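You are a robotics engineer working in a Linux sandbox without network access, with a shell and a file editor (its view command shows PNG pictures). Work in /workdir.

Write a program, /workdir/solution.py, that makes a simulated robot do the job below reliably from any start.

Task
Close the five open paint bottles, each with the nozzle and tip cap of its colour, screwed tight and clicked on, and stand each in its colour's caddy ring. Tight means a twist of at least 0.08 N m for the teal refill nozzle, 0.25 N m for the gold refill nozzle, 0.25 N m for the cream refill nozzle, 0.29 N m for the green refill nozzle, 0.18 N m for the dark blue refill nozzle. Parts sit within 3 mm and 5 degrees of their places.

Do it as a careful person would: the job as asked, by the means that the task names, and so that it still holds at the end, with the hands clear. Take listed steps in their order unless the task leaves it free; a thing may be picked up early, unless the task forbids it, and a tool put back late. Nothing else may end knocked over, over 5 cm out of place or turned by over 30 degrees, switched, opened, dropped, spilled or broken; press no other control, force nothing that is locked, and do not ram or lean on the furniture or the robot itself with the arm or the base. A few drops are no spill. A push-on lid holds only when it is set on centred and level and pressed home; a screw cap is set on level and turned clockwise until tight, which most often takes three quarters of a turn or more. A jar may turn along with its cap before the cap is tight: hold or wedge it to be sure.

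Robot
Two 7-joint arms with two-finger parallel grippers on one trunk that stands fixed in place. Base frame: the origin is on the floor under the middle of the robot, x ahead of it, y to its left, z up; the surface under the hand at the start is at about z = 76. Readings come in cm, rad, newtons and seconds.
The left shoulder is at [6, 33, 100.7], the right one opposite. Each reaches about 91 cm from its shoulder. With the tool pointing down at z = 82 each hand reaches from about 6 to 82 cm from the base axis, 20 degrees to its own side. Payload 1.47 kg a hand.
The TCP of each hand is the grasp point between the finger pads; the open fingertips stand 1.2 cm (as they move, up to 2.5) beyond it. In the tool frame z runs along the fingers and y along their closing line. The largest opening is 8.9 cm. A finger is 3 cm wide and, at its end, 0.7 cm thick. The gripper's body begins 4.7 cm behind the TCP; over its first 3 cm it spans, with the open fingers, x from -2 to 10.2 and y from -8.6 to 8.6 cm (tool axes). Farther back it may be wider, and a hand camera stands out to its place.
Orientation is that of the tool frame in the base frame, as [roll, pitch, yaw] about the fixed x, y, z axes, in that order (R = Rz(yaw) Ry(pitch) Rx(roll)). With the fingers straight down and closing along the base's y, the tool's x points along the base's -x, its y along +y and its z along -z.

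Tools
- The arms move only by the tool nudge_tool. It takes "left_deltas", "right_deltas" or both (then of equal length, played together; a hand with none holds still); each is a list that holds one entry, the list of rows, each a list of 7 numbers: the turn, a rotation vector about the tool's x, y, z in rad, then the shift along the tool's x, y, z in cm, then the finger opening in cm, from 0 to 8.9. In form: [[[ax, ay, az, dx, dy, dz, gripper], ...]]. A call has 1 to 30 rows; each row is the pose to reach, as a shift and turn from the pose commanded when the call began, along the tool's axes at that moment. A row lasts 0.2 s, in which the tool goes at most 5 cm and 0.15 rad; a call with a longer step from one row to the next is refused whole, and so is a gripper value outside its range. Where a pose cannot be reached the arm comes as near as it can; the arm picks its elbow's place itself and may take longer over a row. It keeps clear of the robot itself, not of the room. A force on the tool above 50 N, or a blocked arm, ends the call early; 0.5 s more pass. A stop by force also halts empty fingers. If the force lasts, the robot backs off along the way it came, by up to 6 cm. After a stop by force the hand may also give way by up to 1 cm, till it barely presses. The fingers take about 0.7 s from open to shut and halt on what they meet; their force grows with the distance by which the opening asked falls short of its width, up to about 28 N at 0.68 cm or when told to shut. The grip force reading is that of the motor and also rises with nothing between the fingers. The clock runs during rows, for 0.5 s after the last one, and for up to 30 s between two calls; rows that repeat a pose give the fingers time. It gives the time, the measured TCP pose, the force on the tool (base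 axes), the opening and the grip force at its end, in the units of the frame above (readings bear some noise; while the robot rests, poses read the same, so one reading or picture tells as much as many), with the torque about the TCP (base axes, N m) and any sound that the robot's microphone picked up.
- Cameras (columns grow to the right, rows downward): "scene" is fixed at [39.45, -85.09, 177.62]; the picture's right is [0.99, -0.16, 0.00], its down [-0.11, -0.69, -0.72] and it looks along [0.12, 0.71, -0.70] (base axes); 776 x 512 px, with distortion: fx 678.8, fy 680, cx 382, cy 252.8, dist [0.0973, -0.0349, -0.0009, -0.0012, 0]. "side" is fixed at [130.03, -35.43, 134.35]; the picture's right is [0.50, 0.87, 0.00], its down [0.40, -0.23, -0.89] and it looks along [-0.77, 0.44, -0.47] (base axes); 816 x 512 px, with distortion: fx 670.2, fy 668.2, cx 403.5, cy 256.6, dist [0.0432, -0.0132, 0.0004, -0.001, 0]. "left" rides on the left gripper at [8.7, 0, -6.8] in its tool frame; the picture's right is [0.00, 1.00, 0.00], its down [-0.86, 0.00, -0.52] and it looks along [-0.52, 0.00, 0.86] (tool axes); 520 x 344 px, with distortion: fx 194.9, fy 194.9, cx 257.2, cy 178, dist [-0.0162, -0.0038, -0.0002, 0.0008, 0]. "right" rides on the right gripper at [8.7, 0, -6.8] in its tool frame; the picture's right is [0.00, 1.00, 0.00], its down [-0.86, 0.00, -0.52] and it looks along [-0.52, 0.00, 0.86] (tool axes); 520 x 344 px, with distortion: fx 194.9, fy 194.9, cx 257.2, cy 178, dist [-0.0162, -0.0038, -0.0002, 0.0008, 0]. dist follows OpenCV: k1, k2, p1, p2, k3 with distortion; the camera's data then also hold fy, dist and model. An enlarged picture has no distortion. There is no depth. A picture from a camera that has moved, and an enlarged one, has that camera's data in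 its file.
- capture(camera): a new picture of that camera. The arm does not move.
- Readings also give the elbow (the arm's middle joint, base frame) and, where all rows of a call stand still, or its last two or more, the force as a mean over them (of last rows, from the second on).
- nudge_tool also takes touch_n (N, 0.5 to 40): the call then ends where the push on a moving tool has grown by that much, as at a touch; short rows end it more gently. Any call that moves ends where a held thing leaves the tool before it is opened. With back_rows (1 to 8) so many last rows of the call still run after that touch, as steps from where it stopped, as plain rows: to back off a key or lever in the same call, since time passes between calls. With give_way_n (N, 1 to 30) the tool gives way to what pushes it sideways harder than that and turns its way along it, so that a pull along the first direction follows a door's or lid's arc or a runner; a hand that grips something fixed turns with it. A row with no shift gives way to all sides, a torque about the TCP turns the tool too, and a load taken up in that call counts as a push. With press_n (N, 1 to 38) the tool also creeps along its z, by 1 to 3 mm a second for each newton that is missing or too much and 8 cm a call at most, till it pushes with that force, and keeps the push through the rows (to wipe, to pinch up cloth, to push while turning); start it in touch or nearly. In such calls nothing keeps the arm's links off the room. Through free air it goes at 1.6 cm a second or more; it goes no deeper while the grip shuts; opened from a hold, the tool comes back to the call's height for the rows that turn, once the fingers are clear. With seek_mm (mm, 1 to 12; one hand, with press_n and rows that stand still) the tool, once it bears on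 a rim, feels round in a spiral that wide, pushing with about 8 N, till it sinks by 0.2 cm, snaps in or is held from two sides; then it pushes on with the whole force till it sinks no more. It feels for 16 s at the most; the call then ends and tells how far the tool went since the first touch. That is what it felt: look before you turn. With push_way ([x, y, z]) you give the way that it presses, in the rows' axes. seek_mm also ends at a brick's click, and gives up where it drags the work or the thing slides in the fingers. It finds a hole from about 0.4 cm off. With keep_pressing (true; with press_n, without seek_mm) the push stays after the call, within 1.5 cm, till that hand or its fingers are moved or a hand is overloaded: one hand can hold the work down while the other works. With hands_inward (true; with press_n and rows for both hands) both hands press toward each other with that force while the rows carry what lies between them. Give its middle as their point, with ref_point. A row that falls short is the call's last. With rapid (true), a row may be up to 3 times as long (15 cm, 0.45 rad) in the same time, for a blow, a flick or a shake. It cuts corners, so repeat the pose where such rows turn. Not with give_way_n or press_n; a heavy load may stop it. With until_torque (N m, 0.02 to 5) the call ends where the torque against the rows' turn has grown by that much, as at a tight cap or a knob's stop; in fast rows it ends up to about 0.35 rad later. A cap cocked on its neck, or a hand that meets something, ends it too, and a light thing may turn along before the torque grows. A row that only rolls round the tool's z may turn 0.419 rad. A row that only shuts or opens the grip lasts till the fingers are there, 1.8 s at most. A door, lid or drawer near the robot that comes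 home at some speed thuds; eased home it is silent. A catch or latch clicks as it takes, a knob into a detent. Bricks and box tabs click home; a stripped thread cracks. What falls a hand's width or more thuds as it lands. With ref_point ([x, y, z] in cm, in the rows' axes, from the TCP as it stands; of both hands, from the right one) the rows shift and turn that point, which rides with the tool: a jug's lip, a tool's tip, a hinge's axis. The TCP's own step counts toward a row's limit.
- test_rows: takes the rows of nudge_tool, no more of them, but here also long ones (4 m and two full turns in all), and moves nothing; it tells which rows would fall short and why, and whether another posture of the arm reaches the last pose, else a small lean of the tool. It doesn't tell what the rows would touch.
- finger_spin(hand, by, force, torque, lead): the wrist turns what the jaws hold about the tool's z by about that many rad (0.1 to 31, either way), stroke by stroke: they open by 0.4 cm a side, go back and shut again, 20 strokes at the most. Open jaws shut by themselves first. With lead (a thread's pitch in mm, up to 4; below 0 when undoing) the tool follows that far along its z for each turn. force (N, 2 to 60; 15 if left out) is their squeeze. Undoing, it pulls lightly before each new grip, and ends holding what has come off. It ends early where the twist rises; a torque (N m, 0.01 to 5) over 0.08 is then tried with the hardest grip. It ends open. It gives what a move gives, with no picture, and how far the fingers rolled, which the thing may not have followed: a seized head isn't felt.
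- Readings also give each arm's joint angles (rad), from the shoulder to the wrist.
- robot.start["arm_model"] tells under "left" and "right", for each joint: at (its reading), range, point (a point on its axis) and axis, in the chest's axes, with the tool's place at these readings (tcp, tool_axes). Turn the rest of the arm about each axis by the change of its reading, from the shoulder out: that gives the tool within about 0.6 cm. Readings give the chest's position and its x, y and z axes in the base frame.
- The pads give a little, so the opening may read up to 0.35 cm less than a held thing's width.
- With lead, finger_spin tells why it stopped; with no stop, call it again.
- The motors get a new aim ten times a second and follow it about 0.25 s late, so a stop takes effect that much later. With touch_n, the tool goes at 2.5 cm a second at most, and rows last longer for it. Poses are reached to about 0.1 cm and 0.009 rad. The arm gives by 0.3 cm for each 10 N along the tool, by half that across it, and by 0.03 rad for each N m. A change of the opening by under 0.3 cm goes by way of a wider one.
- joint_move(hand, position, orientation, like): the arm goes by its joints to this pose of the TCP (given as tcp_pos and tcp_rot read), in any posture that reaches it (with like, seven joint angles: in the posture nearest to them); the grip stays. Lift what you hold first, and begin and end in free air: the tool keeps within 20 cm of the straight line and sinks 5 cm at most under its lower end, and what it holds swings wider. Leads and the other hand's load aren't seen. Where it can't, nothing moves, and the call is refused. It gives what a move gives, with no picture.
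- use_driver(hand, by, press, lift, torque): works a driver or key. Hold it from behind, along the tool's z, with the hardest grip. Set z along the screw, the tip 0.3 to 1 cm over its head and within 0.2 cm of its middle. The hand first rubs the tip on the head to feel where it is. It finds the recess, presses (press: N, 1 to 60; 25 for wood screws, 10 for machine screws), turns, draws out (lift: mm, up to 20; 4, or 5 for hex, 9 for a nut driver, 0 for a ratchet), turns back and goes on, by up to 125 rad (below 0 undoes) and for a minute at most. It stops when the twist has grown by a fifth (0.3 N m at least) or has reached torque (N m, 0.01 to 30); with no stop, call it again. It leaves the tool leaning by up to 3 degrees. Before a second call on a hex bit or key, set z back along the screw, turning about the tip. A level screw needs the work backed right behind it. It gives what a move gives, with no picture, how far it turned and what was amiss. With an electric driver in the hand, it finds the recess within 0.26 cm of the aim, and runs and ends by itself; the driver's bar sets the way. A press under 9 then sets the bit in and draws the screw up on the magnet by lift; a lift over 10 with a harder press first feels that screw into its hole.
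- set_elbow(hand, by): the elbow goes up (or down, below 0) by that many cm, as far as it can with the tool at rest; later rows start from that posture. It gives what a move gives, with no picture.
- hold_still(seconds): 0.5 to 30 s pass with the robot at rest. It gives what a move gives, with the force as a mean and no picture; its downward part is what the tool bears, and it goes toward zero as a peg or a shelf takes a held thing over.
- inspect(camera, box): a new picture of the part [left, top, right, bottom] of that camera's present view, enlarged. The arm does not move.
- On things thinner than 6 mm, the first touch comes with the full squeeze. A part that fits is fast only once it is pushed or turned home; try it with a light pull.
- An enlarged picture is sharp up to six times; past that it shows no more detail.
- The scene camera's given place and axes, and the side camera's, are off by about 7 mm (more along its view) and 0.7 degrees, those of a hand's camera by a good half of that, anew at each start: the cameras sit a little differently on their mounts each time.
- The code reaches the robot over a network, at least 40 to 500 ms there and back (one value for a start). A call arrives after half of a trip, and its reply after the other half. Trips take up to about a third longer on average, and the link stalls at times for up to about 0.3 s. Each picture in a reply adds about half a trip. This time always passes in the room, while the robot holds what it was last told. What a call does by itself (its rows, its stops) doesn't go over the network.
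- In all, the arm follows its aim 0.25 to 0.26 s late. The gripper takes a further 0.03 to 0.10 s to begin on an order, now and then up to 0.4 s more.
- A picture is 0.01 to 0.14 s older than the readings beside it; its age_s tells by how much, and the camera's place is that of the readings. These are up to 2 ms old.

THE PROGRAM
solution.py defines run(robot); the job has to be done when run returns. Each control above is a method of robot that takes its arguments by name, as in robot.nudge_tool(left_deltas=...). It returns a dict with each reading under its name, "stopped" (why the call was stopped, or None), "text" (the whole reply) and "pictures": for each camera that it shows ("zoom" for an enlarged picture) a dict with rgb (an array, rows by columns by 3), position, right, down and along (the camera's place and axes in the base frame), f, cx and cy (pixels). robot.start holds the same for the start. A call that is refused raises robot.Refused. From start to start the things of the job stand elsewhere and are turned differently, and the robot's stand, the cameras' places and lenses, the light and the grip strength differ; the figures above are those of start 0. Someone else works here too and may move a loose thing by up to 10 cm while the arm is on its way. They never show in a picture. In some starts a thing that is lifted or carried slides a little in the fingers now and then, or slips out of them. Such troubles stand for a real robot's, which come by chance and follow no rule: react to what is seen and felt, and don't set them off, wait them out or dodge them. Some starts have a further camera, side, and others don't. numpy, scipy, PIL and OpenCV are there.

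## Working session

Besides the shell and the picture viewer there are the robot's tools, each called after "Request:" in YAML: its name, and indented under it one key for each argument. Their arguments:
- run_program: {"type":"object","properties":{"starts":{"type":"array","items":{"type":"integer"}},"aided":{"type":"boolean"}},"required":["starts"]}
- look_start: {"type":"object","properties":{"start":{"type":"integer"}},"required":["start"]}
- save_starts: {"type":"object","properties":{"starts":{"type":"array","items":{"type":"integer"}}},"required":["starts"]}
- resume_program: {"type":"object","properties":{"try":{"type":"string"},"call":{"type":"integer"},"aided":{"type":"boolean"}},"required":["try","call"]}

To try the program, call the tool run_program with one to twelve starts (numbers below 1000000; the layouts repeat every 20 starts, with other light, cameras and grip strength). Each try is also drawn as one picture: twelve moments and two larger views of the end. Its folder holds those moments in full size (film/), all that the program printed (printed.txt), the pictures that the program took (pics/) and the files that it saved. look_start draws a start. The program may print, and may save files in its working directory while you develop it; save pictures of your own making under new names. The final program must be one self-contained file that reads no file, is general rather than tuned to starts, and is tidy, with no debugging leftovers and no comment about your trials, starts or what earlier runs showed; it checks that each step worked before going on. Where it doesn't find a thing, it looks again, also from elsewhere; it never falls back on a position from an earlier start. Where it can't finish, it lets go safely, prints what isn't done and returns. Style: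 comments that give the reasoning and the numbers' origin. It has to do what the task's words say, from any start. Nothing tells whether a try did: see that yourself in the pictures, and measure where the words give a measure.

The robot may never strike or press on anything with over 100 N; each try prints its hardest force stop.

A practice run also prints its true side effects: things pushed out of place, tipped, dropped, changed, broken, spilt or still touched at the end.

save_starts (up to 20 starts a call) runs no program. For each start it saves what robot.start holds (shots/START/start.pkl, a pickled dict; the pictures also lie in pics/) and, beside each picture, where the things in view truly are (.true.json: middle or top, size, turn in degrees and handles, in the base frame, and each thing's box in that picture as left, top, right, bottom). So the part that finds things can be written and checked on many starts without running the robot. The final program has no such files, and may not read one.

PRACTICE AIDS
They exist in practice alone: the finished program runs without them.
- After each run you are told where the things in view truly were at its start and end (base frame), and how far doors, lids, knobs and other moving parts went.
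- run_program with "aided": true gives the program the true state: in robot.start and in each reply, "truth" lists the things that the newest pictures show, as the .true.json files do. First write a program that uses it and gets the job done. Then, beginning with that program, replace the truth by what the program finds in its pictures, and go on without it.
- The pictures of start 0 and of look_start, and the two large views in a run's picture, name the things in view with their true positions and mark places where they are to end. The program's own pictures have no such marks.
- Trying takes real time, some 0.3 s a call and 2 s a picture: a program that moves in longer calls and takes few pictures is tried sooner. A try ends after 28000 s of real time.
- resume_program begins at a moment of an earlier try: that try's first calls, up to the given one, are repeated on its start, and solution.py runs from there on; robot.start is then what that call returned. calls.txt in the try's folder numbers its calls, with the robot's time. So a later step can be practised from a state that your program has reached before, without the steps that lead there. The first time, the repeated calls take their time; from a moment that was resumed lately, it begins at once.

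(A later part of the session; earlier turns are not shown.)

```bash
cd /workdir; wc -l src/* dev/*.py; cat src/00_head.py src/10_kin.py src/20_things.py
```

```text
    13 src/00_head.py
   136 src/10_kin.py
   207 src/20_things.py
   215 src/30_vision.py
   199 src/40_find.py
   160 src/45_world.py
   102 src/50_body.py
   126 src/55_eyes.py
   335 src/60_plan.py
   397 src/70_job.py
     4 dev/build.py
     8 dev/common.py
     7 dev/data.py
    28 dev/e2.py
    34 dev/e3.py
   101 dev/e4.py
    32 dev/env.py
    57 dev/exp_base.py
    31 dev/kin0.py
    72 dev/mock.py
    19 dev/ortho.py
    32 dev/s1.py
    38 dev/t_find.py
    34 dev/t_hyp.py
    11 dev/t_rate.py
    13 dev/tile.py
  2411 total
import cv2
import numpy as np
from scipy import ndimage
from scipy.spatial.distance import cdist
from scipy.spatial.transform import Rotation

UP = np.array([0., 0., 1.])
HANDS = ('left', 'right')
CAMERA_AT = np.array([8.7, 0, -6.8])
NO_BALLS = np.zeros((0, 4))
COLOURS = ('teal', 'gold', 'cream', 'green', 'dark blue')
TABLE = 76.
WIDE_OPEN = 8.9
# ---------------------------------------------------------------- geometry

def unit(v):
    v = np.asarray(v, float)
    return v / np.maximum(np.linalg.norm(v, axis=-1, keepdims=True), 1e-9)


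def norm(v):
    return np.linalg.norm(v, axis=-1)


def apply(R, v):
    return (R @ np.asarray(v, float)[..., None])[..., 0]


def inverse(R):
    return np.swapaxes(R, -1, -2)


def rotation(w):
    """Rotation matrices of rotation vectors, in any batch shape."""
    w = np.array(w, float)
    return Rotation.from_rotvec(w.reshape(-1, 3)).as_matrix().reshape(w.shape + (3,))


def rotvec(R):
    q = Rotation.from_matrix(np.array(R).reshape(-1, 3, 3))
    return q.as_rotvec().reshape(np.shape(R)[:-1])


def heading(yaw):
    return np.stack([np.cos(yaw), np.sin(yaw), 0 * yaw], -1)


def swing(a, b):
    """The shortest rotation that takes direction a to direction b."""
    c = np.cross(a, b)
    return rotation(unit(c) * np.arctan2(norm(c), np.sum(a * b, -1))[..., None])


def tool_axes(yaw, lean, roll=0.):
    """Tool leaning from straight down toward `yaw`; with no roll its camera is on that side."""
    yaw, lean, roll = (np.asarray(a, float)[..., None] for a in np.broadcast_arrays(yaw, lean, roll))
    return (rotation(UP * yaw) @ rotation([0, -1, 0] * lean) @ np.diag([1., -1, -1])
            @ rotation(UP * roll))


def frame(axis, side):
    """Axes whose z is `axis` and whose y is nearest to `side`."""
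    x = unit(np.cross(side, axis))
    return np.stack([x, np.cross(axis, x), axis], -1)


def between(p0, R0, p1, R1, s, axis=UP, long=False):
    """Poses at the fractions s of a straight move; s becomes the last batch axis. `axis`, in the tool
    frame, swings the shortest way while the tool rolls about it, the long way round if asked."""
    s = np.asarray(s)[:, None]
    tilt = swing(apply(R0, axis), apply(R1, axis))
    roll = rotvec(inverse(tilt @ R0) @ R1) @ axis
    roll = (roll - 2 * np.pi * np.sign(roll) * long)[..., None, None]
    return (p0[..., None, :] + s * (p1 - p0)[..., None, :],
            rotation(s * rotvec(tilt)[..., None, :]) @ R0[..., None, :, :] @ rotation(s * roll * axis))


class Arm:
    """Kinematics of one arm, from the model that the robot gives; works on batches."""

    def __init__(self, start, hand):
        model = start['arm_model'][hand]
        chest, origin = np.array(start['chest axes']).T, np.array(start['chest position'])
        self.side = 1 if hand == 'left' else -1
        self.at, self.range = np.array(model['at']), np.array(model['range'])
        self.points = np.array(model['point']) @ chest.T + origin
        self.axes = unit(np.array(model['axis']) @ chest.T)
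        self.tcp = chest @ model['tcp'] + origin
        self.tool = Rotation.from_matrix(chest @ np.array(model['tool_axes']).T).as_matrix()
        self.skew = np.cross(np.eye(3), self.axes[:, None, :])
        self.shoulder = self.points[0]

    def forward(self, q):
        """TCP, tool axes, and each joint's point and axis."""
        q = np.asarray(q, float)
        R, t = np.broadcast_to(np.eye(3), q.shape[:-1] + (3, 3)), np.zeros(q.shape[:-1] + (3,))
        points, axes = [], []
        for i, K in enumerate(self.skew):
            points.append(R @ self.points[i] + t)
            axes.append(R @ self.axes[i])
            a = (q[..., i] - self.at[i])[..., None, None]
            R = R @ (np.eye(3) + np.sin(a) * K + (1 - np.cos(a)) * (K @ K))
            t = points[-1] - R @ self.points[i]
        return R @ self.tcp + t, R @ self.tool, np.stack(points, -2), np.stack(axes, -2)

    def _step(self, q, p, R, drift=0.):
        """One least-motion step toward a pose (30 cm count as one radian), and the error before it."""
        tcp, now, points, axes = self.forward(q)
        turn = .5 * np.cross(inverse(now), inverse(R)).sum(-2)
        J = inverse(np.concatenate([np.cross(axes, tcp[..., None, :] - points) / 30, axes], -1))
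        error = np.concatenate([(p - tcp) / 30, turn], -1)
        drift = drift + 0 * q
        wanted = (error - apply(J, drift))[..., None]
        dq = drift + (inverse(J) @ np.linalg.solve(J @ inverse(J) + 1e-3 * np.eye(6), wanted))[..., 0]
        dq *= np.minimum(1, .5 / (np.abs(dq).max(-1, keepdims=True) + 1e-9))
        flipped = np.sum(now * R, (-1, -2)) < 0
        return np.clip(q + dq, self.range[:, 0] + .04, self.range[:, 1] - .04), norm(error) + flipped

    def strain(self, q):
        """How awkward a posture is: joints near their ends, the elbow low, inward or stretched."""
        elbow = self.forward(q)[2][..., 3, :] - self.shoulder
        spare = np.minimum(q - self.range[:, 0], self.range[:, 1] - q)
        return (20 * (np.maximum(.4 - spare, 0) ** 2).sum(-1) + np.maximum(14 - elbow[..., 2], 0) / 8
                + np.maximum(-self.side * elbow[..., 1] - 6, 0) / 15 + 2 * np.maximum(.8 - q[..., 3], 0))

    def postures(self, p, R):
        """Several postures for each pose (last batch axis), and their strain: inf where out of reach."""
        p, R = p[..., None, :], R[..., None, :, :]
        seeds = np.array([[0, .1, 0, 1.7, 0, 1.3, 0], [-.7, .4, .8, 1.8, -.5, 1.2, 0],
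                          [-.7, .5, .8, 2.1, -1.7, 1., 0], [.5, .4, -.6, 2.1, 1.7, 1., 0],
                          [0, .3, 0, 1.9, 0, -.3, 0]]) + 0 * p[..., :1]
        out = p - self.shoulder
        seeds[..., 0] -= self.side * np.arctan2(out[..., 1], out[..., 0])
        rest = inverse(self.forward(seeds)[1]) @ R
        seeds[..., 6] = -self.side * np.arctan2(rest[..., 1, 0] - rest[..., 0, 1], rest[..., 0, 0] + rest[..., 1, 1])
        q = seeds = np.clip(seeds, self.range[:, 0] + .4, self.range[:, 1] - .4)
        for i in range(20):
            q, error = self._step(q, p, R, .15 * (seeds - q) * (i < 13))
        return q, np.where(error < .004, self.strain(q), np.inf)

    def follow(self, q, P, R):
        """The postures along rows of poses, tracked with least joint motion as the arm does it."""
        path, ok = [], True
        for k in range(P.shape[-2]):
            for _ in range(4):
                q, error = self._step(q, P[..., k, :], R[..., k, :, :])
            path.append(q)
            ok = ok & (error < .006)
        return np.stack(path, -2), ok
# ---------------------------------------------------------------- things and the robot's body

class Shape:
    """A solid of revolution, given by its outline (radius, height) from the bottom centre on.

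    The first `black` segments are black, the others have the thing's colour. `marks` are heights
    on the axis where that colour is seen from above; `lying` is the axis's tilt when it lies.
    """
    CELL, RIM = .02, 1.

    def __init__(self, outline, marks, lying=90, black=0):
        self.outline = V = np.array(outline, float)
        self.radius, self.height = V.max(0)
        self.marks, self.lying, self.black = np.array(marks), np.radians(lying), black
        along = np.diff(V, axis=0)
        self.normals = N = unit(along[:, ::-1] * [1, -1])
        circles, sides = [], []
        for j in range(1, len(N)):
            if N[j - 1, 0] * N[j, 1] > N[j - 1, 1] * N[j, 0]:
                count = int(2 * np.pi * V[j, 0] / (.1 + .14 * V[j, 0]))
                circles += [(j, 2 * np.pi * (k + .5) / count) for k in range(count)]
            if N[j, 0] > .1:
                count = int(np.ceil(norm(along[j]) / (.1 + .14 * V[j, 0])))
                sides += [(j, (k + .5) / count, sign) for k in range(count) for sign in (-1, 1)]
        self.circles, self.sides = np.array(circles).T, np.array(sides).T
        filled = np.zeros((int((self.height + 2 * self.RIM) / self.CELL),
                           int((self.radius + self.RIM) / self.CELL)), np.uint8)
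        cv2.fillPoly(filled, [np.int32(np.round((V + [0, self.RIM]) / self.CELL))], 1)
        self.field = self.CELL * (ndimage.distance_transform_edt(1 - filled)
                                  - ndimage.distance_transform_edt(filled))

    def distance(self, r, h):
        """Signed distance from the surface."""
        rows, columns = self.field.shape
        i, j = (h + self.RIM) / self.CELL, r / self.CELL
        ci, cj = np.clip(i, 0, rows - 1), np.minimum(j, columns - 1)
        return self.field[np.int32(ci + .5), np.int32(cj + .5)] + self.CELL * np.hypot(i - ci, j - cj)

    def contour(self, eye):
        """Edges seen from `eye`, which lies in the x-z plane: points, outward directions, blackness."""
        V, N = self.outline, self.normals
        j, angle = self.circles[0].astype(int), self.circles[1]
        out = heading(angle)
        X = out * V[j, :1] + UP * V[j, 1:]
        below, above = (out * N[k, :1] + UP * N[k, 1:] for k in (j - 1, j))
        seen_below, seen_above = (np.sum(n * (eye - X), 1) > 0 for n in (below, above))
        border = seen_below & seen_above & (j == self.black)
        across = unit(np.cross(np.cross(UP, out), X - eye))
        outward = np.where(border[:, None], out, below + above)
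        across *= np.sign(np.sum(across * outward, 1))[:, None]
        keep = border | (seen_below != seen_above)
        black = np.where(seen_above, j, j - 1) < self.black

        k, part, sign = self.sides[0].astype(int), self.sides[1], self.sides[2]
        r, h = (V[k] + part[:, None] * (V[k + 1] - V[k])).T
        cos = (r - N[k, 1] / N[k, 0] * (eye[2] - h)) / max(eye[0], 1e-6)
        out, grazed = heading(sign * np.arccos(np.clip(cos, -1, 1))), np.abs(cos) < 1
        return (np.r_[X[keep], (out * r[:, None] + UP * h[:, None])[grazed]],
                np.r_[across[keep], (out * N[k, :1] + UP * N[k, 1:])[grazed]],
                np.r_[black[keep], (k < self.black)[grazed]])


# Outlines in cm, measured on enlarged side views of the parts.
SHAPES = {
    'bottle': Shape([(0, 0), (2., 0), (2.14, .15), (2.14, 9.3), (2., 10.05), (1.73, 10.58), (1.34, 10.96),
                     (.94, 11.05), (.94, 12.15), (.79, 12.15), (.79, 11), (0, 11)], marks=[1.5, 3, 4.5, 6, 7.5]),
    'nozzle': Shape([(0, 0), (1.28, 0), (1.28, 1.13), (1.24, 1.43), (1.07, 1.53), (.59, 1.55), (.59, 2.57),
                     (.345, 2.6), (.175, 4.2), (0, 4.2)], marks=[1.9, 2.2, 2.5], lying=111, black=4),
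    'cap': Shape([(0, 0), (.61, 0), (.61, 2.), (.47, 2.2), (0, 2.2)], marks=[.7, 1.1, 1.5]),
    'ring': Shape([(2.36, 0), (2.74, 0), (2.74, 3.12), (2.38, 3.12), (2.36, 0)], marks=[]),
}


class Thing:
    """A part with whatever sits on it. Its pose is in the base frame, or in the tool frame while held."""

    def __init__(self, kind, colour, foot, axis=UP):
        self.kind, self.colour, self.shape = kind, colour, SHAPES[kind]
        self.foot, self.axis = np.array(foot, float), unit(axis)
        self.parts = {kind: 0.}
        self.hand = None

    def __str__(self):
        return f'{self.colour} {self.kind}'

    def at(self, h):
        return self.foot + np.multiply.outer(h, self.axis)

    @property
    def height(self):
        return max(h + SHAPES[kind].height for kind, h in self.parts.items())

    @property
    def middle(self):
        return self.at(self.shape.height / 2)

    @property
    def tilt(self):
        return np.degrees(np.arccos(np.clip(self.axis[2], -1, 1)))

    def copy(self, foot=None, axis=None):
        twin = Thing(self.kind, self.colour, self.foot if foot is None else foot,
                     self.axis if axis is None else axis)
        twin.parts, twin.hand = dict(self.parts), self.hand
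        return twin

    def bounds(self):
        return self.at(self.height / 2), float(np.hypot(self.height / 2, self.shape.radius))

    def distance(self, X):
        X = X - self.foot
        h = X @ self.axis
        r = np.sqrt(np.maximum(np.sum(X * X, -1) - h * h, 0))
        return np.min([SHAPES[kind].distance(r, h - base) for kind, base in self.parts.items()], 0)

    def balls(self):
        """Spheres (x, y, z, radius) that fill the thing."""
        rows = [(*self.at(base + h), r) for kind, base in self.parts.items() for h, r in BALLS[kind]]
        return np.array(rows)

    def contour(self, eye):
        """The edges that `eye` sees of the thing itself: points, outward directions, blackness."""
        toward = eye - self.foot
        out = unit(toward - (toward @ self.axis) * self.axis + 1e-6 * np.cross(self.axis, [.6, .8, 0]))
        frame = np.array([out, np.cross(self.axis, out), self.axis])
        pieces = []
        for kind, base in self.parts.items():
            X, across, black = SHAPES[kind].contour(frame @ toward - base * UP)
            pieces.append((X @ frame + self.at(base), across @ frame, black))
        X, across, black = (np.concatenate(a) for a in zip(*pieces))
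        steps = np.geomspace(.1, self.height, 22)[:, None, None]
        seen = self.distance(X + .03 * across + steps * unit(eye - X)).min(0) > -.025
        return X[seen], across[seen], black[seen]


class Balls:
    """An obstacle made of spheres (x, y, z, radius)."""

    def __init__(self, balls):
        self.centres, self.radii = balls[:, :3], balls[:, 3]

    def bounds(self):
        centre = (self.centres.min(0) + self.centres.max(0)) / 2
        return centre, float(np.max(norm(self.centres - centre) + self.radii))

    def distance(self, X):
        return np.concatenate([(cdist(part, self.centres) - self.radii).min(1) for part in np.array_split(X, len(X) // 2000 + 1)])


BALLS = {'bottle': [(2.2, 2.2), (4.4, 2.2), (6.6, 2.2), (8.8, 2.2), (11.3, .95)],
         'nozzle': [(.9, 1.2), (2.1, .6), (3.2, .3), (4., .2)],
         'cap': [(.6, .63), (1.6, .63)],
         'ring': [(1., 2.6)]}


def fingertip(gap):
    """How far the tips stand beyond the TCP: the fingers swing on links 5 cm long."""
    return -2.5 + np.sqrt(25 - (gap / 2 - 1) ** 2)


def gripper_balls(gap):
    """Spheres that cover the gripper, in the tool frame; the first PAD_BALLS are the two pads."""
    tip, y = fingertip(gap), gap / 2
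    pads = [(x, y + .35, tip - z, .36) for x in (-1.25, -.42, .42, 1.25) for z in (.35, 1.1, 1.9, 2.8, 3.7)]
    pads += [(x, y + w, tip - .05, .05) for x in (-1.55, 1.55) for w in (.05, .65)]
    pivot = np.array([0, y + 1, tip - 4.6])
    knuckle = np.array([0, np.interp(gap, [0, 2.5, 5.5, 8.9], [4.6, 5.8, 7., 8.]),
                        np.interp(gap, [0, 2.5, 5.5, 8.9], [-4.4, -4.9, -5.8, -7.2])])
    links = [(x, y + .8, tip - z, .58) for x in (-.3, .3) for z in (1.35, 2.3, 3.3)]
    links += [(x, *(pivot + s * ([0, 1.3, -5.5] - pivot))[1:], .65) for x in (-.8, .8) for s in (0, .35, .7)]
    links += [(*(pivot + s * (knuckle - pivot)), .85) for s in (.33, .66, 1)]
    links += [(*(knuckle + s * ([0, 4, -8.5] - knuckle)), .9) for s in (.33, .66)]
    links += [(.5, 2.7, -7.1, 2.6), (.5, 2.5, -10.2, 3), (0, 1.2, -13.3, 3.7),
              (-4.1, .5, -9.4, 1.7), (-4.1, .5, -11, 1.7)]
    body = [(.5, 0, -7.1, 2.6), (0, 0, -16, 4), (0, 0, -19, 4.2), (5, 0, -11.4, 1.4), (7, 0, -10, 1.3), (9.3, 0, -8.1, 1.9)]
    pads, links, mirror = np.array(pads), np.array(links), [1, -1, 1, 1]
    return np.r_[pads, pads * mirror, links, links * mirror, body]


PAD_BALLS = 48


def carried(balls, p, R):
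    """Spheres given in a tool frame, at a batch of tool poses."""
    centres = p[..., None, :] + balls[..., :3] @ inverse(R)
    return np.concatenate([centres, balls[..., 3:] + 0 * centres[..., :1]], -1)


def arm_balls(arm, q):
    """Spheres that cover the arm's links; the joint housings bulge along the joints' axes."""
    _, _, P, A = arm.forward(q)
    shoulder, upper, elbow, wrist, flange = (P[..., i, :] for i in (0, 2, 3, 4, 6))
    forearm = wrist + A[..., 4, :] * np.sum((elbow - wrist) * A[..., 4, :], -1, keepdims=True)
    balls = [(wrist + s * A[..., 5, :], 5) for s in (-4, 4)] + [(flange, 5), (flange + (wrist - flange) / 2, 5)]
    balls += [(wrist + s * (forearm - wrist), 5.5) for s in (.2, .4, .6, .8)]
    balls += [(elbow + s * A[..., 3, :], 6) for s in (-4, 4)]
    balls += [(shoulder + s * (upper - shoulder), 6.5) for s in (.8, .45, 0)]
    return np.stack([np.concatenate([c, r + 0 * c[..., :1]], -1) for c, r in balls], -2)


def hidden(eye, X, balls):
    """Whether a sphere lies between the eye and each point."""
    rays, centres = X - eye[..., None, :], balls[..., :3] - eye[..., None, :]
    length = norm(rays)[..., None]
    along = (rays / length) @ inverse(centres)
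    room = (balls[..., 3] ** 2 - np.sum(centres ** 2, -1))[..., None, :]
    return ((along ** 2 + room > 0) & (along > 0) & (along < length) & (room < 0)).any(-1)
```

```bash
cd /workdir; cat src/30_vision.py src/40_find.py
```

```text
# ---------------------------------------------------------------- measuring in pictures

def ramp(x, low, high):
    return np.clip((x - low) / (high - low), 0, 1)


def tones(rgb):
    """Log red/green, log blue/green and log brightness; the offset tames noise in the dark."""
    L = np.log(rgb + 10)
    return np.stack([L[..., 0] - L[..., 1], L[..., 2] - L[..., 1], L.mean(-1)], -1)


def likeness(colour, tone, lit=False):
    """0 to 1: how well tones, taken relative to the grey table, match a colour. Shade and gloss move
    a colour along a ray from grey, so each test is a wedge round that ray. Shaded cream
    looks like wood, so `lit` asks for cream that is about as bright as the table."""
    red, blue, light = tone[..., 0], tone[..., 1], tone[..., 2]
    if colour == 'teal':
        return ramp(-red, .2, .5) * ramp(np.abs(blue - .08), .4, .2)
    if colour == 'green':
        return ramp(-blue, .2, .5) * ramp(-red, .06, .22)
    if colour == 'gold':
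        return ramp(-blue, .33, .55) * ramp(red, .12, .25) * ramp(-blue - 1.3 * red, -.04, .14)
    if colour == 'cream':
        hue = ramp(-blue, .09, .17) * ramp(-blue, .42, .3) * ramp(red, -.02, .05) * ramp(red + .1 * light, .27, .2)
        return hue * ramp(light, -.5, -.05) if lit else hue
    dark = ramp(-light, .5, 1.) * ramp(red, -.35, -.15)
    return dark * (ramp(blue, -.05, .12) if colour == 'dark blue' else ramp(blue, -.45, -.2))


class PoseError:
    """Shift (cm) and turn (rad) of a camera from where it is said to be, in its own axes."""

    def __init__(self, shift, turn):
        self.value, self.doubt = np.zeros(6), np.r_[shift, turn, turn, turn]


class View:
    """An undistorted picture of a hand's camera, with the robot's state when it was taken."""

    def __init__(self, picture, hand, mount, stance, tools, body, walls):
        self.rgb = cv2.GaussianBlur(np.ascontiguousarray(picture['rgb']), (0, 0), .6)
        self.origin = np.array(picture['position'], float)
        self.axes = Rotation.from_matrix(np.array([picture[k] for k in ('right', 'down', 'along')]).T).as_matrix()
        self.f, self.centre = picture['f'], np.array([picture['cx'], picture['cy']])
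        self.size = np.array(self.rgb.shape[1::-1])
        self.hand, self.mount, self.stance, self.tools, self.walls = hand, mount, stance, tools, walls
        depth = (body[:, :3] - self.origin) @ self.axes[:, 2]
        margin = self.f * (2 * body[:, 3:] + 1) / np.maximum(depth, .01)[:, None]
        self.body = body[(depth > 0) & (np.abs(self.pixels(body[:, :3]) - self.size / 2) < self.size / 2 + margin).all(1)]
        # Exposure and white balance change from picture to picture; table and mat are the grey card.
        tone = tones(np.float32(self.rgb[::5, ::5])).reshape(-1, 3)
        self.grey = np.float32([0, 0, 5.05])
        for width in (.3, .15):
            grey = tone[(np.abs(tone - self.grey) < [width, width, .8]).all(1)]
            if len(grey) > 200:
                self.grey = np.median(grey, 0)

    def camera(self):
        """The camera's place and axes, corrected for the errors of its mount and of the arm's stance."""
        error = self.mount.value + self.stance.value
        return self.origin + self.axes @ error[:3], self.axes @ rotation(error[3:])

    def pixels(self, X):
        eye, axes = self.camera()
        X = (X - eye) @ axes
        return self.centre + self.f * X[..., :2] / np.maximum(X[..., 2:], .01)

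    def shows(self, X, balls=NO_BALLS):
        """Whether points are in the picture, and not behind the robot, a wall or one of the spheres."""
        uv, eye = self.pixels(X), self.camera()[0]
        seen = ((uv > 2) & (uv < self.size - 3)).all(-1)
        seen[seen] = ~hidden(eye, X[seen], np.r_[self.body, balls])
        for wall in self.walls:
            seen &= ~wall.hides(eye, X)
        return seen

    def sample(self, uv):
        return np.float32(cv2.remap(self.rgb, np.float32(uv), None, cv2.INTER_LINEAR, borderMode=cv2.BORDER_REPLICATE))

    def matches(self, colours, rgb, lit=False):
        tone = tones(rgb) - self.grey
        # Cream in full light is overexposed, which bleaches it to pale yellow.
        bleached = (rgb[..., 0] > 249) & (rgb[..., 1] > 235) & (rgb[..., 2] < 238)
        return [np.maximum(likeness(colour, tone, lit), bleached & (colour == 'cream')) for colour in colours]

    def place(self, thing):
        """The thing in the base frame at the time of the picture, and the axes its pose is given in."""
        p, R = self.tools[thing.hand] if thing.hand else (np.zeros(3), np.eye(3))
        return thing.copy(p + R @ thing.foot, R @ thing.axis), R


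class Edges:
    """What one view says about a thing: along each normal of its expected contour, where edges are."""

    def __init__(self, thing, view, reach, others):
        thing, frame = view.place(thing)
        eye, axes = view.camera()
        self.view, self.count = view, 0
        if not (np.abs(view.pixels(thing.at([0, thing.height / 2, thing.height])) / view.size - .5) < .6).all(1).any():
            return
        X, across, black = thing.contour(eye)
        seen = view.shows(X + .05 * across, others)
        X, across, black = X[seen], across[seen], black[seen]
        self.count, self.share = len(X), seen.mean()
        if not self.count:
            return
        local, normal = (X - eye) @ axes, across @ axes
        gain = view.f / local[:, 2:] / norm(normal[:, :2])[:, None]
        self.scale = view.f / local[:, 2].mean()
        # Pixels along the normal for each cm and rad that the thing, or the camera, moves.
        self.by_thing = gain * np.c_[across @ frame, np.cross(X - thing.middle, across) @ frame]
        self.by_camera = -gain * np.c_[normal, np.cross(local, normal)]
        span = int(max(reach, .2) * self.scale) + 9
        self.offsets = np.arange(-span, span + 1.)
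        uv = view.pixels(X)[:, None] + self.offsets[:, None] * unit(normal[:, None, :2])
        rgb = view.sample(uv)
        inside = np.where(black[:, None], *view.matches(('black', thing.colour), rgb))
        # Shadows change brightness alone, so a change of hue counts threefold.
        change = np.gradient(rgb, axis=1)
        slope = norm(3 * change - 2 * change.mean(-1, keepdims=True)) + 1e-3
        peak = (slope / ndimage.maximum_filter1d(slope, 5, axis=1)) ** 4
        within = ndimage.maximum_filter1d(inside, 5, axis=1, origin=2)
        beyond = ndimage.minimum_filter1d(inside, 4, axis=1, origin=-2)
        # In deep shade all is dark; a dark thing then stands out by being darker still.
        dark = black | (thing.colour == 'dark blue')
        light = np.log(rgb.mean(-1) + 10)
        beyond[dark] *= ramp(np.roll(light, -3, 1) - np.roll(light, 3, 1), .5, .1)[dark]
        faint = np.minimum(12, 3 + .1 * rgb.mean(-1))
        self.strength = peak * slope ** 2 / (slope ** 2 + faint ** 2) * (.1 + .9 * within * (1 - .85 * beyond))
        self.black, self.normal = black, unit(normal[:, :2])

    def nearest(self, expected, width):
        """The edge near the expected offset on each normal, and how far to trust it."""
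        width = np.hypot(width * self.scale, 1.1)
        weight = self.strength * np.exp(-.5 * ((self.offsets - expected[:, None]) / width) ** 2)
        total = weight.sum(1) + 1e-6
        return weight @ self.offsets / total, total / (total + .4)

    def agreement(self):
        """0 to 1: how much of the contour has a fitting edge within a millimetre or so, beyond what the
        texture just outside would give by chance. The weakest side counts extra, for a straight edge of
        something else fits one or two sides only."""
        near = 1.1 + .06 * self.scale
        hits, chance = (self.strength[:, np.abs(self.offsets - shift) <= near].max(1) for shift in (0, 2 * near + 2.5))
        hits = np.maximum(hits - chance, 0)
        sides = np.maximum(self.normal @ heading(np.arange(8) * np.pi / 4)[:, :2].T, 0) ** 2
        sides = np.c_[sides, self.black]
        return hits.mean() ** .6 * np.min((hits @ sides + hits.mean()) / (sides.sum(0) + 1)) ** .4


def fit(things, views, reach, doubt, others=NO_BALLS, errors=()):
    """Move things till their contours and the pictures agree (least squares, coarse to fine).

    `reach` is how far off (cm) the contours may be at first. `doubt` holds the prior's standard
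    deviations for the shift (cm) and the turn (rad), along the axes the things' poses are given in.
    `errors` lists camera pose errors to solve for as well.
    """
    errors = list(dict.fromkeys(errors))
    slot = {error: 6 * (len(things) + i) + np.arange(6) for i, error in enumerate(errors)}
    doubts = np.broadcast_to(doubt, (len(things), 6))
    prior = 1 / np.concatenate([*doubts, *(error.doubt for error in errors)]) ** 2
    total = np.concatenate([0 * doubts.ravel(), *(error.value for error in errors)])
    for reach in (reach, reach / 2.5, reach / 6):
        rows = []
        for view in views:
            balls = [view.place(thing)[0].balls() for thing in things]
            for i, thing in enumerate(things):
                edges = Edges(thing, view, reach, np.concatenate([others, *balls[:i], *balls[i + 1:]]))
                if edges.count > 5:
                    slots = [slot[error] for error in (view.mount, view.stance) if error in slot]
                    rows.append((edges, np.concatenate([6 * i + np.arange(6), *slots]),
                                 np.hstack([edges.by_thing] + [edges.by_camera] * len(slots))))
        step, swell = np.zeros(len(prior)), np.zeros(len(rows))
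        for width in reach * np.array([.6, .5, .4, .3, .2, .15]):
            H, g = np.diag(prior), -prior * total
            for k, (edges, index, J) in enumerate(rows):
                expected = J @ step[index]
                offset, trust = edges.nearest(expected + swell[k], width)
                # Neighbouring edge points err together: 1.5 px each, and 0.4 mm for the outline itself.
                weight = trust / (1.5 ** 2 + (.04 * edges.scale) ** 2)
                # Blur and gloss swell or shrink a whole contour by a little; that says nothing of its pose.
                share = weight / (weight.sum() + 1 / (.3 + .02 * edges.scale) ** 2)
                swell[k] = share @ (offset - expected)
                weighted = (J - share @ J).T * weight
                H[np.ix_(index, index)] += weighted @ J
                g[index] += weighted @ offset
            step = np.linalg.solve(H, g)
        total += step
        for thing, change in zip(things, step.reshape(-1, 6)):
            middle, thing.axis = thing.middle + change[:3], rotation(change[3:]) @ thing.axis
            thing.foot = middle - thing.axis * thing.shape.height / 2
        for error, index in slot.items():
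            error.value = total[index]


def rate(thing, views, others=NO_BALLS):
    """How well contour and colour are borne out (0 to 1), and how many views' worth of it is in sight."""
    scores, shares = [], []
    for view in views:
        edges = Edges(thing, view, 0, others)
        if edges.count > 5 and edges.share > .25:
            placed = view.place(thing)[0]
            marks = placed.at(thing.shape.marks)
            # Gloss runs along the axis, so look to either side of it too.
            aside = .35 * unit(np.cross(placed.axis, placed.foot - view.origin))
            marks = np.r_[marks, marks + aside, marks - aside]
            marks = marks[view.shows(marks, others)]
            # Where only a nozzle's collar is in sight, its colour is neither proved nor disproved.
            colour = .6
            if len(marks) and edges.black.mean() < .68:
                colour = np.sort(view.matches([thing.colour], view.sample(view.pixels(marks)[None]), True), None)[-3:].mean()
            scores.append(edges.agreement() * (.15 + .85 * min(1, 1.3 * colour)))
            shares.append(edges.share)
    return (np.average(scores, weights=shares), sum(shares)) if shares else (0., 0.)
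# ---------------------------------------------------------------- finding things

class Box:
    """An upright box, turned about the vertical."""

    def __init__(self, middle, yaw, length, width, bottom, top):
        self.middle, self.axes = np.r_[middle[:2], (bottom + top) / 2], rotation(UP * yaw)
        self.half, self.top = np.array([length, width, top - bottom]) / 2, top

    def distance(self, X):
        d = np.abs((X - self.middle) @ self.axes) - self.half
        return norm(np.maximum(d, 0)) + np.minimum(d.max(-1), 0)

    def inset(self, X):
        """How far inside the box's outline, seen from above, points are."""
        return (self.half[:2] - np.abs((X[..., :2] - self.middle[:2]) @ self.axes[:2, :2])).min(-1)

    def hides(self, eye, X):
        start, rays = (eye - self.middle) @ self.axes, (X - eye) @ self.axes + 1e-9
        half = self.half - .25
        one, two = (-half - start) / rays, (half - start) / rays
        return np.maximum(np.minimum(one, two).max(-1), 0) < np.minimum(np.maximum(one, two).min(-1), 1)


class TopView:
    """The table seen from above, made by averaging many pictures at some height. What is at that
    height comes out sharp and strong; what is higher or lower is smeared out by the parallax."""
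    CELL = .3

    def __init__(self, views):
        self.views, self.layers = views, {}
        self.x, self.y = np.arange(22, 96, self.CELL), np.arange(-69, 72, self.CELL)

    def grid(self, z):
        return np.stack(np.broadcast_arrays(self.x[:, None], self.y, z), -1)

    def average(self, z, measure):
        """The mean over the views of measure(view, rgb), which gives a stack of images."""
        X, total = self.grid(z), 0
        count = np.zeros(X.shape[:2], np.float32)
        for view in self.views:
            coarse = X[::4, ::4]
            seen = view.shows(coarse.reshape(-1, 3)).reshape(coarse.shape[:2])
            if seen.any():
                rows, columns = (np.flatnonzero(seen.any(k)) * 4 for k in (1, 0))
                part = np.s_[rows[0]:rows[-1] + 1, columns[0]:columns[-1] + 1]
                uv = view.pixels(X[part])
                seen = np.kron(seen, np.ones((4, 4), bool))[part] & ((uv > 0) & (uv < view.size - 1)).all(-1)
                images = np.array(measure(view, view.sample(uv)))
                total = np.zeros((len(images),) + count.shape, np.float32) if np.isscalar(total) else total
                total[(..., *part)] += seen * images
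                count[part] += seen
        return total / (count + .3)

    def layer(self, h):
        """For each colour, the mean likeness at h above the table."""
        if h not in self.layers:
            names = COLOURS + ('black',)
            means = self.average(TABLE + h, lambda view, rgb: view.matches(names, rgb, True))
            self.layers[h] = dict(zip(names, means))
        return self.layers[h]

    def blur(self, image, cm):
        return cv2.GaussianBlur(image, (0, 0), cm / self.CELL)

    def guesses(self, kind, colour, allowed):
        """Where the middle of such a thing might be, the likeliest places first."""
        if kind == 'bottle':
            low, mid, high = (self.layer(h)[colour] for h in (2.6, 5.1, 9))
            maps, inner, outer = [(low + mid + high) / 3, low - high], 1.8, 6
        elif kind == 'nozzle':
            maps = [np.sqrt(self.blur(self.layer(h)[colour], .7) * self.blur(self.layer(h)['black'], .7))
                    for h in (1.8, 1.)]
            # A nozzle that lies in the shade may show nothing but its black collar.
            maps, inner, outer = maps + [.3 * self.layer(1.)['black']], .4, 2.5
        else:
            maps, inner, outer = [self.layer(h)[colour] for h in (1.8, 1., 3.3)], .3, 1.2
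        score = np.max([self.blur(image, inner) - self.blur(image, outer) for image in maps], 0)
        top = np.argwhere((score == ndimage.maximum_filter(score, int(5 * inner / self.CELL))) & (score > .02))
        top = top[np.argsort(-score[tuple(top.T)])][:300]
        places = np.c_[self.x[top[:, 0]], self.y[top[:, 1]], np.full(len(top), TABLE + 1.5)]
        return places[allowed(places)]

    def rings(self):
        """The caddy's row of rings, at the place and direction where all five rims show best."""
        r = self.CELL * np.hypot(*np.mgrid[-15:16, -15:16])
        rim, round_it = np.abs(r - 2.55) < .25, np.abs(r - 3.7) < .5
        kernel = np.float32(rim / rim.sum() - .5 * round_it / round_it.sum())
        maps = [self.blur(cv2.filter2D(self.layer(5.1)[colour], -1, kernel), .3) for colour in COLOURS]
        best = []
        for yaw in np.radians(np.arange(0, 360, 2.)):
            step = heading(yaw)[:2] * RING_PITCH / self.CELL
            score = sum(np.roll(m, np.int32(np.round((2 - k) * step)), (0, 1)) for k, m in enumerate(maps))
            best.append((score.max(), yaw, *np.unravel_index(score.argmax(), score.shape)))
        _, yaw, i, j = max(best)
        middle = np.array([self.x[i], self.y[j], TABLE + MAT + CADDY_BASE])
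        return [Thing('ring', colour, middle + (k - 2) * RING_PITCH * heading(yaw))
                for k, colour in enumerate(COLOURS)]

    def slab(self, mask, top):
        """The box round the largest patch of a mask, or None."""
        labels, count = ndimage.label(ndimage.binary_opening(mask, np.ones((5, 5))))
        if not count:
            return None
        cells = np.argwhere(labels == 1 + np.bincount(labels.ravel())[1:].argmax())
        (i, j), size, angle = cv2.minAreaRect(np.float32(cells))
        return Box([self.x[0] + i * self.CELL, self.y[0] + j * self.CELL], np.radians(angle + 90 * (size[1] > size[0])),
                   *(self.CELL * np.sort(size)[::-1]), TABLE - 1, top)

    def mat(self):
        """The mat is the large patch that is bluer than the table, by about 0.15 in log blue/red."""
        def measure(view, rgb):
            tone = tones(rgb)
            grey = (np.abs(tone - view.grey) < [.15, .2, .7]).all(-1)
            return [grey, grey * (tone[..., 1] - tone[..., 0])]
        share, blue = self.average(TABLE + MAT, measure)
        blue = self.blur(blue, .3) / (self.blur(share, .3) + .01)
        plain = (share > .5) & (self.grid(0.)[..., 0] < 80)
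        low, high = np.percentile(blue[plain], [25, 85])
        return self.slab(plain & (blue > (low + high) / 2), TABLE + MAT)

    def strip(self, free):
        """The wooden peg strip: the largest patch of wood among the grid cells that `free` allows."""
        def measure(view, rgb):
            red, blue, _ = np.moveaxis(tones(rgb) - view.grey, -1, 0)
            return [(red > .12) & (blue < -.12)]
        z = TABLE + MAT + STRIP
        return self.slab((self.average(z, measure)[0] > .55) & free(self.grid(z)), z)


# Thicknesses and spacings in cm, measured in the pictures.
MAT, STRIP, CADDY_BASE, RING_PITCH = .8, .8, 1.2, 6.


def stereo(views):
    """Points on edges and texture, from three wide views a few cm apart (a plane sweep)."""
    def detail(view):
        light = np.log(np.float32(view.rgb[:240]).mean(-1) + 10)
        return cv2.GaussianBlur(light, (0, 0), .7) - cv2.GaussianBlur(light, (0, 0), 3)

    def lens(view):
        return np.array([[view.f, 0, view.centre[0]], [0, view.f, view.centre[1]], [0, 0, 1]])

    first, (eye, axes), (own, *others) = views[0], views[0].camera(), map(detail, views)
    v, u = np.nonzero(cv2.Canny(np.uint8(np.clip(128 + 300 * own, 0, 255)), 25, 50))
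    # Inverse depths from 110 to 11 cm, in steps of about half a pixel of parallax.
    nearness = np.arange(1 / 110, 1 / 11, 1 / 1100)
    cost = np.zeros((len(nearness), len(u)), np.float32)
    for view, other in zip(views[1:], others):
        origin, frame = view.camera()
        for k, near in enumerate(nearness):
            H = lens(view) @ frame.T @ (axes + near * np.outer(eye - origin, UP)) @ np.linalg.inv(lens(first))
            moved = cv2.warpPerspective(other, H, own.shape[::-1], flags=cv2.INTER_LINEAR | cv2.WARP_INVERSE_MAP)
            cost[k] += cv2.blur((moved - own) ** 2, (7, 7))[v, u]
    k, n = np.clip(cost.argmin(0), 1, len(cost) - 2), np.arange(len(u))
    before, best, after = cost[k - 1, n], cost[k, n], cost[k + 1, n]
    rival = np.where(np.abs(np.arange(len(cost))[:, None] - k) > 4, cost, np.inf).min(0)
    near = nearness[k] + np.clip(.5 * (before - after) / (before + after - 2 * best + 1e-9), -1, 1) / 1100
    X = eye + np.c_[(np.c_[u, v] - first.centre) / first.f, np.ones(len(u))] / near[:, None] @ axes.T
    X = X[(best < .35 * rival) & (best < .5 * cv2.blur(own ** 2, (7, 7))[v, u]) & (X[:, 2] > TABLE + 4.5)]
    return X[np.all([view.shows(X) for view in views], 0)]


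def find_board(points, views):
    """The raised board behind the mat: its front is the longest straight edge 7 to 11 cm up."""
    X = points[np.abs(points[:, 2] - TABLE - 9) < 2]
    cells = np.unique(np.round(X[:, :2] * 2), axis=0) / 2
    lines = []
    for yaw in np.radians(np.arange(-30, 30, .5)):
        counts, edges = np.histogram(cells @ heading(yaw)[:2], np.arange(20, 110, .5))
        counts = np.convolve(counts, [1, 1, 1], 'same')
        lines.append((counts.max(), yaw, edges[counts.argmax()] + .25))
    count, yaw, depth = max(lines)
    if count < 100:
        return None
    X = X[np.abs(X @ heading(yaw) - depth) < 1]
    along = heading(yaw + np.pi / 2)
    # Other things may lie on that line too: keep the longest run without a gap of 8 cm.
    run = np.sort(X @ along)
    run = max(np.split(run, 1 + np.flatnonzero(np.diff(run) > 8)), key=np.ptp)
    ends, top = run[[0, -1]], np.median(X[:, 2])
    # Stereo is good to 1 cm. The views from all round sharpen that: near each end, look for the line
    # where the lit top meets the darker front in all of them.
    dx, dz = np.meshgrid(np.arange(-1.5, 1.5, .1), np.arange(-1.5, 1.5, .1))
    found = []
    for part in (.25, .75):
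        middle = heading(yaw) * depth + along * (ends[0] + part * np.ptp(ends)) + UP * top
        lines = middle + dx[..., None] * heading(yaw) + dz[..., None] * UP
        lines = lines.reshape(-1, 1, 3) + np.linspace(-10, 10, 15)[:, None] * along
        score = np.zeros(len(lines))
        for view in views:
            seen = view.shows(lines[len(lines) // 2])
            lit, dark = (tones(view.sample(view.pixels(lines + s * (heading(yaw) + UP))))[..., 2] for s in (.15, -.15))
            score += np.clip(lit - dark, 0, .25) @ seen
        found.append(lines[score.argmax()].mean(0))
    yaw = np.arctan2(found[0][0] - found[1][0], found[1][1] - found[0][1])
    front = np.mean(found, 0)
    # It is some 30 cm deep and 3.3 cm thick.
    return Box(front + 15 * heading(yaw), yaw, 30, np.ptp(ends) + 1, front[2] - 3.3, front[2])
```

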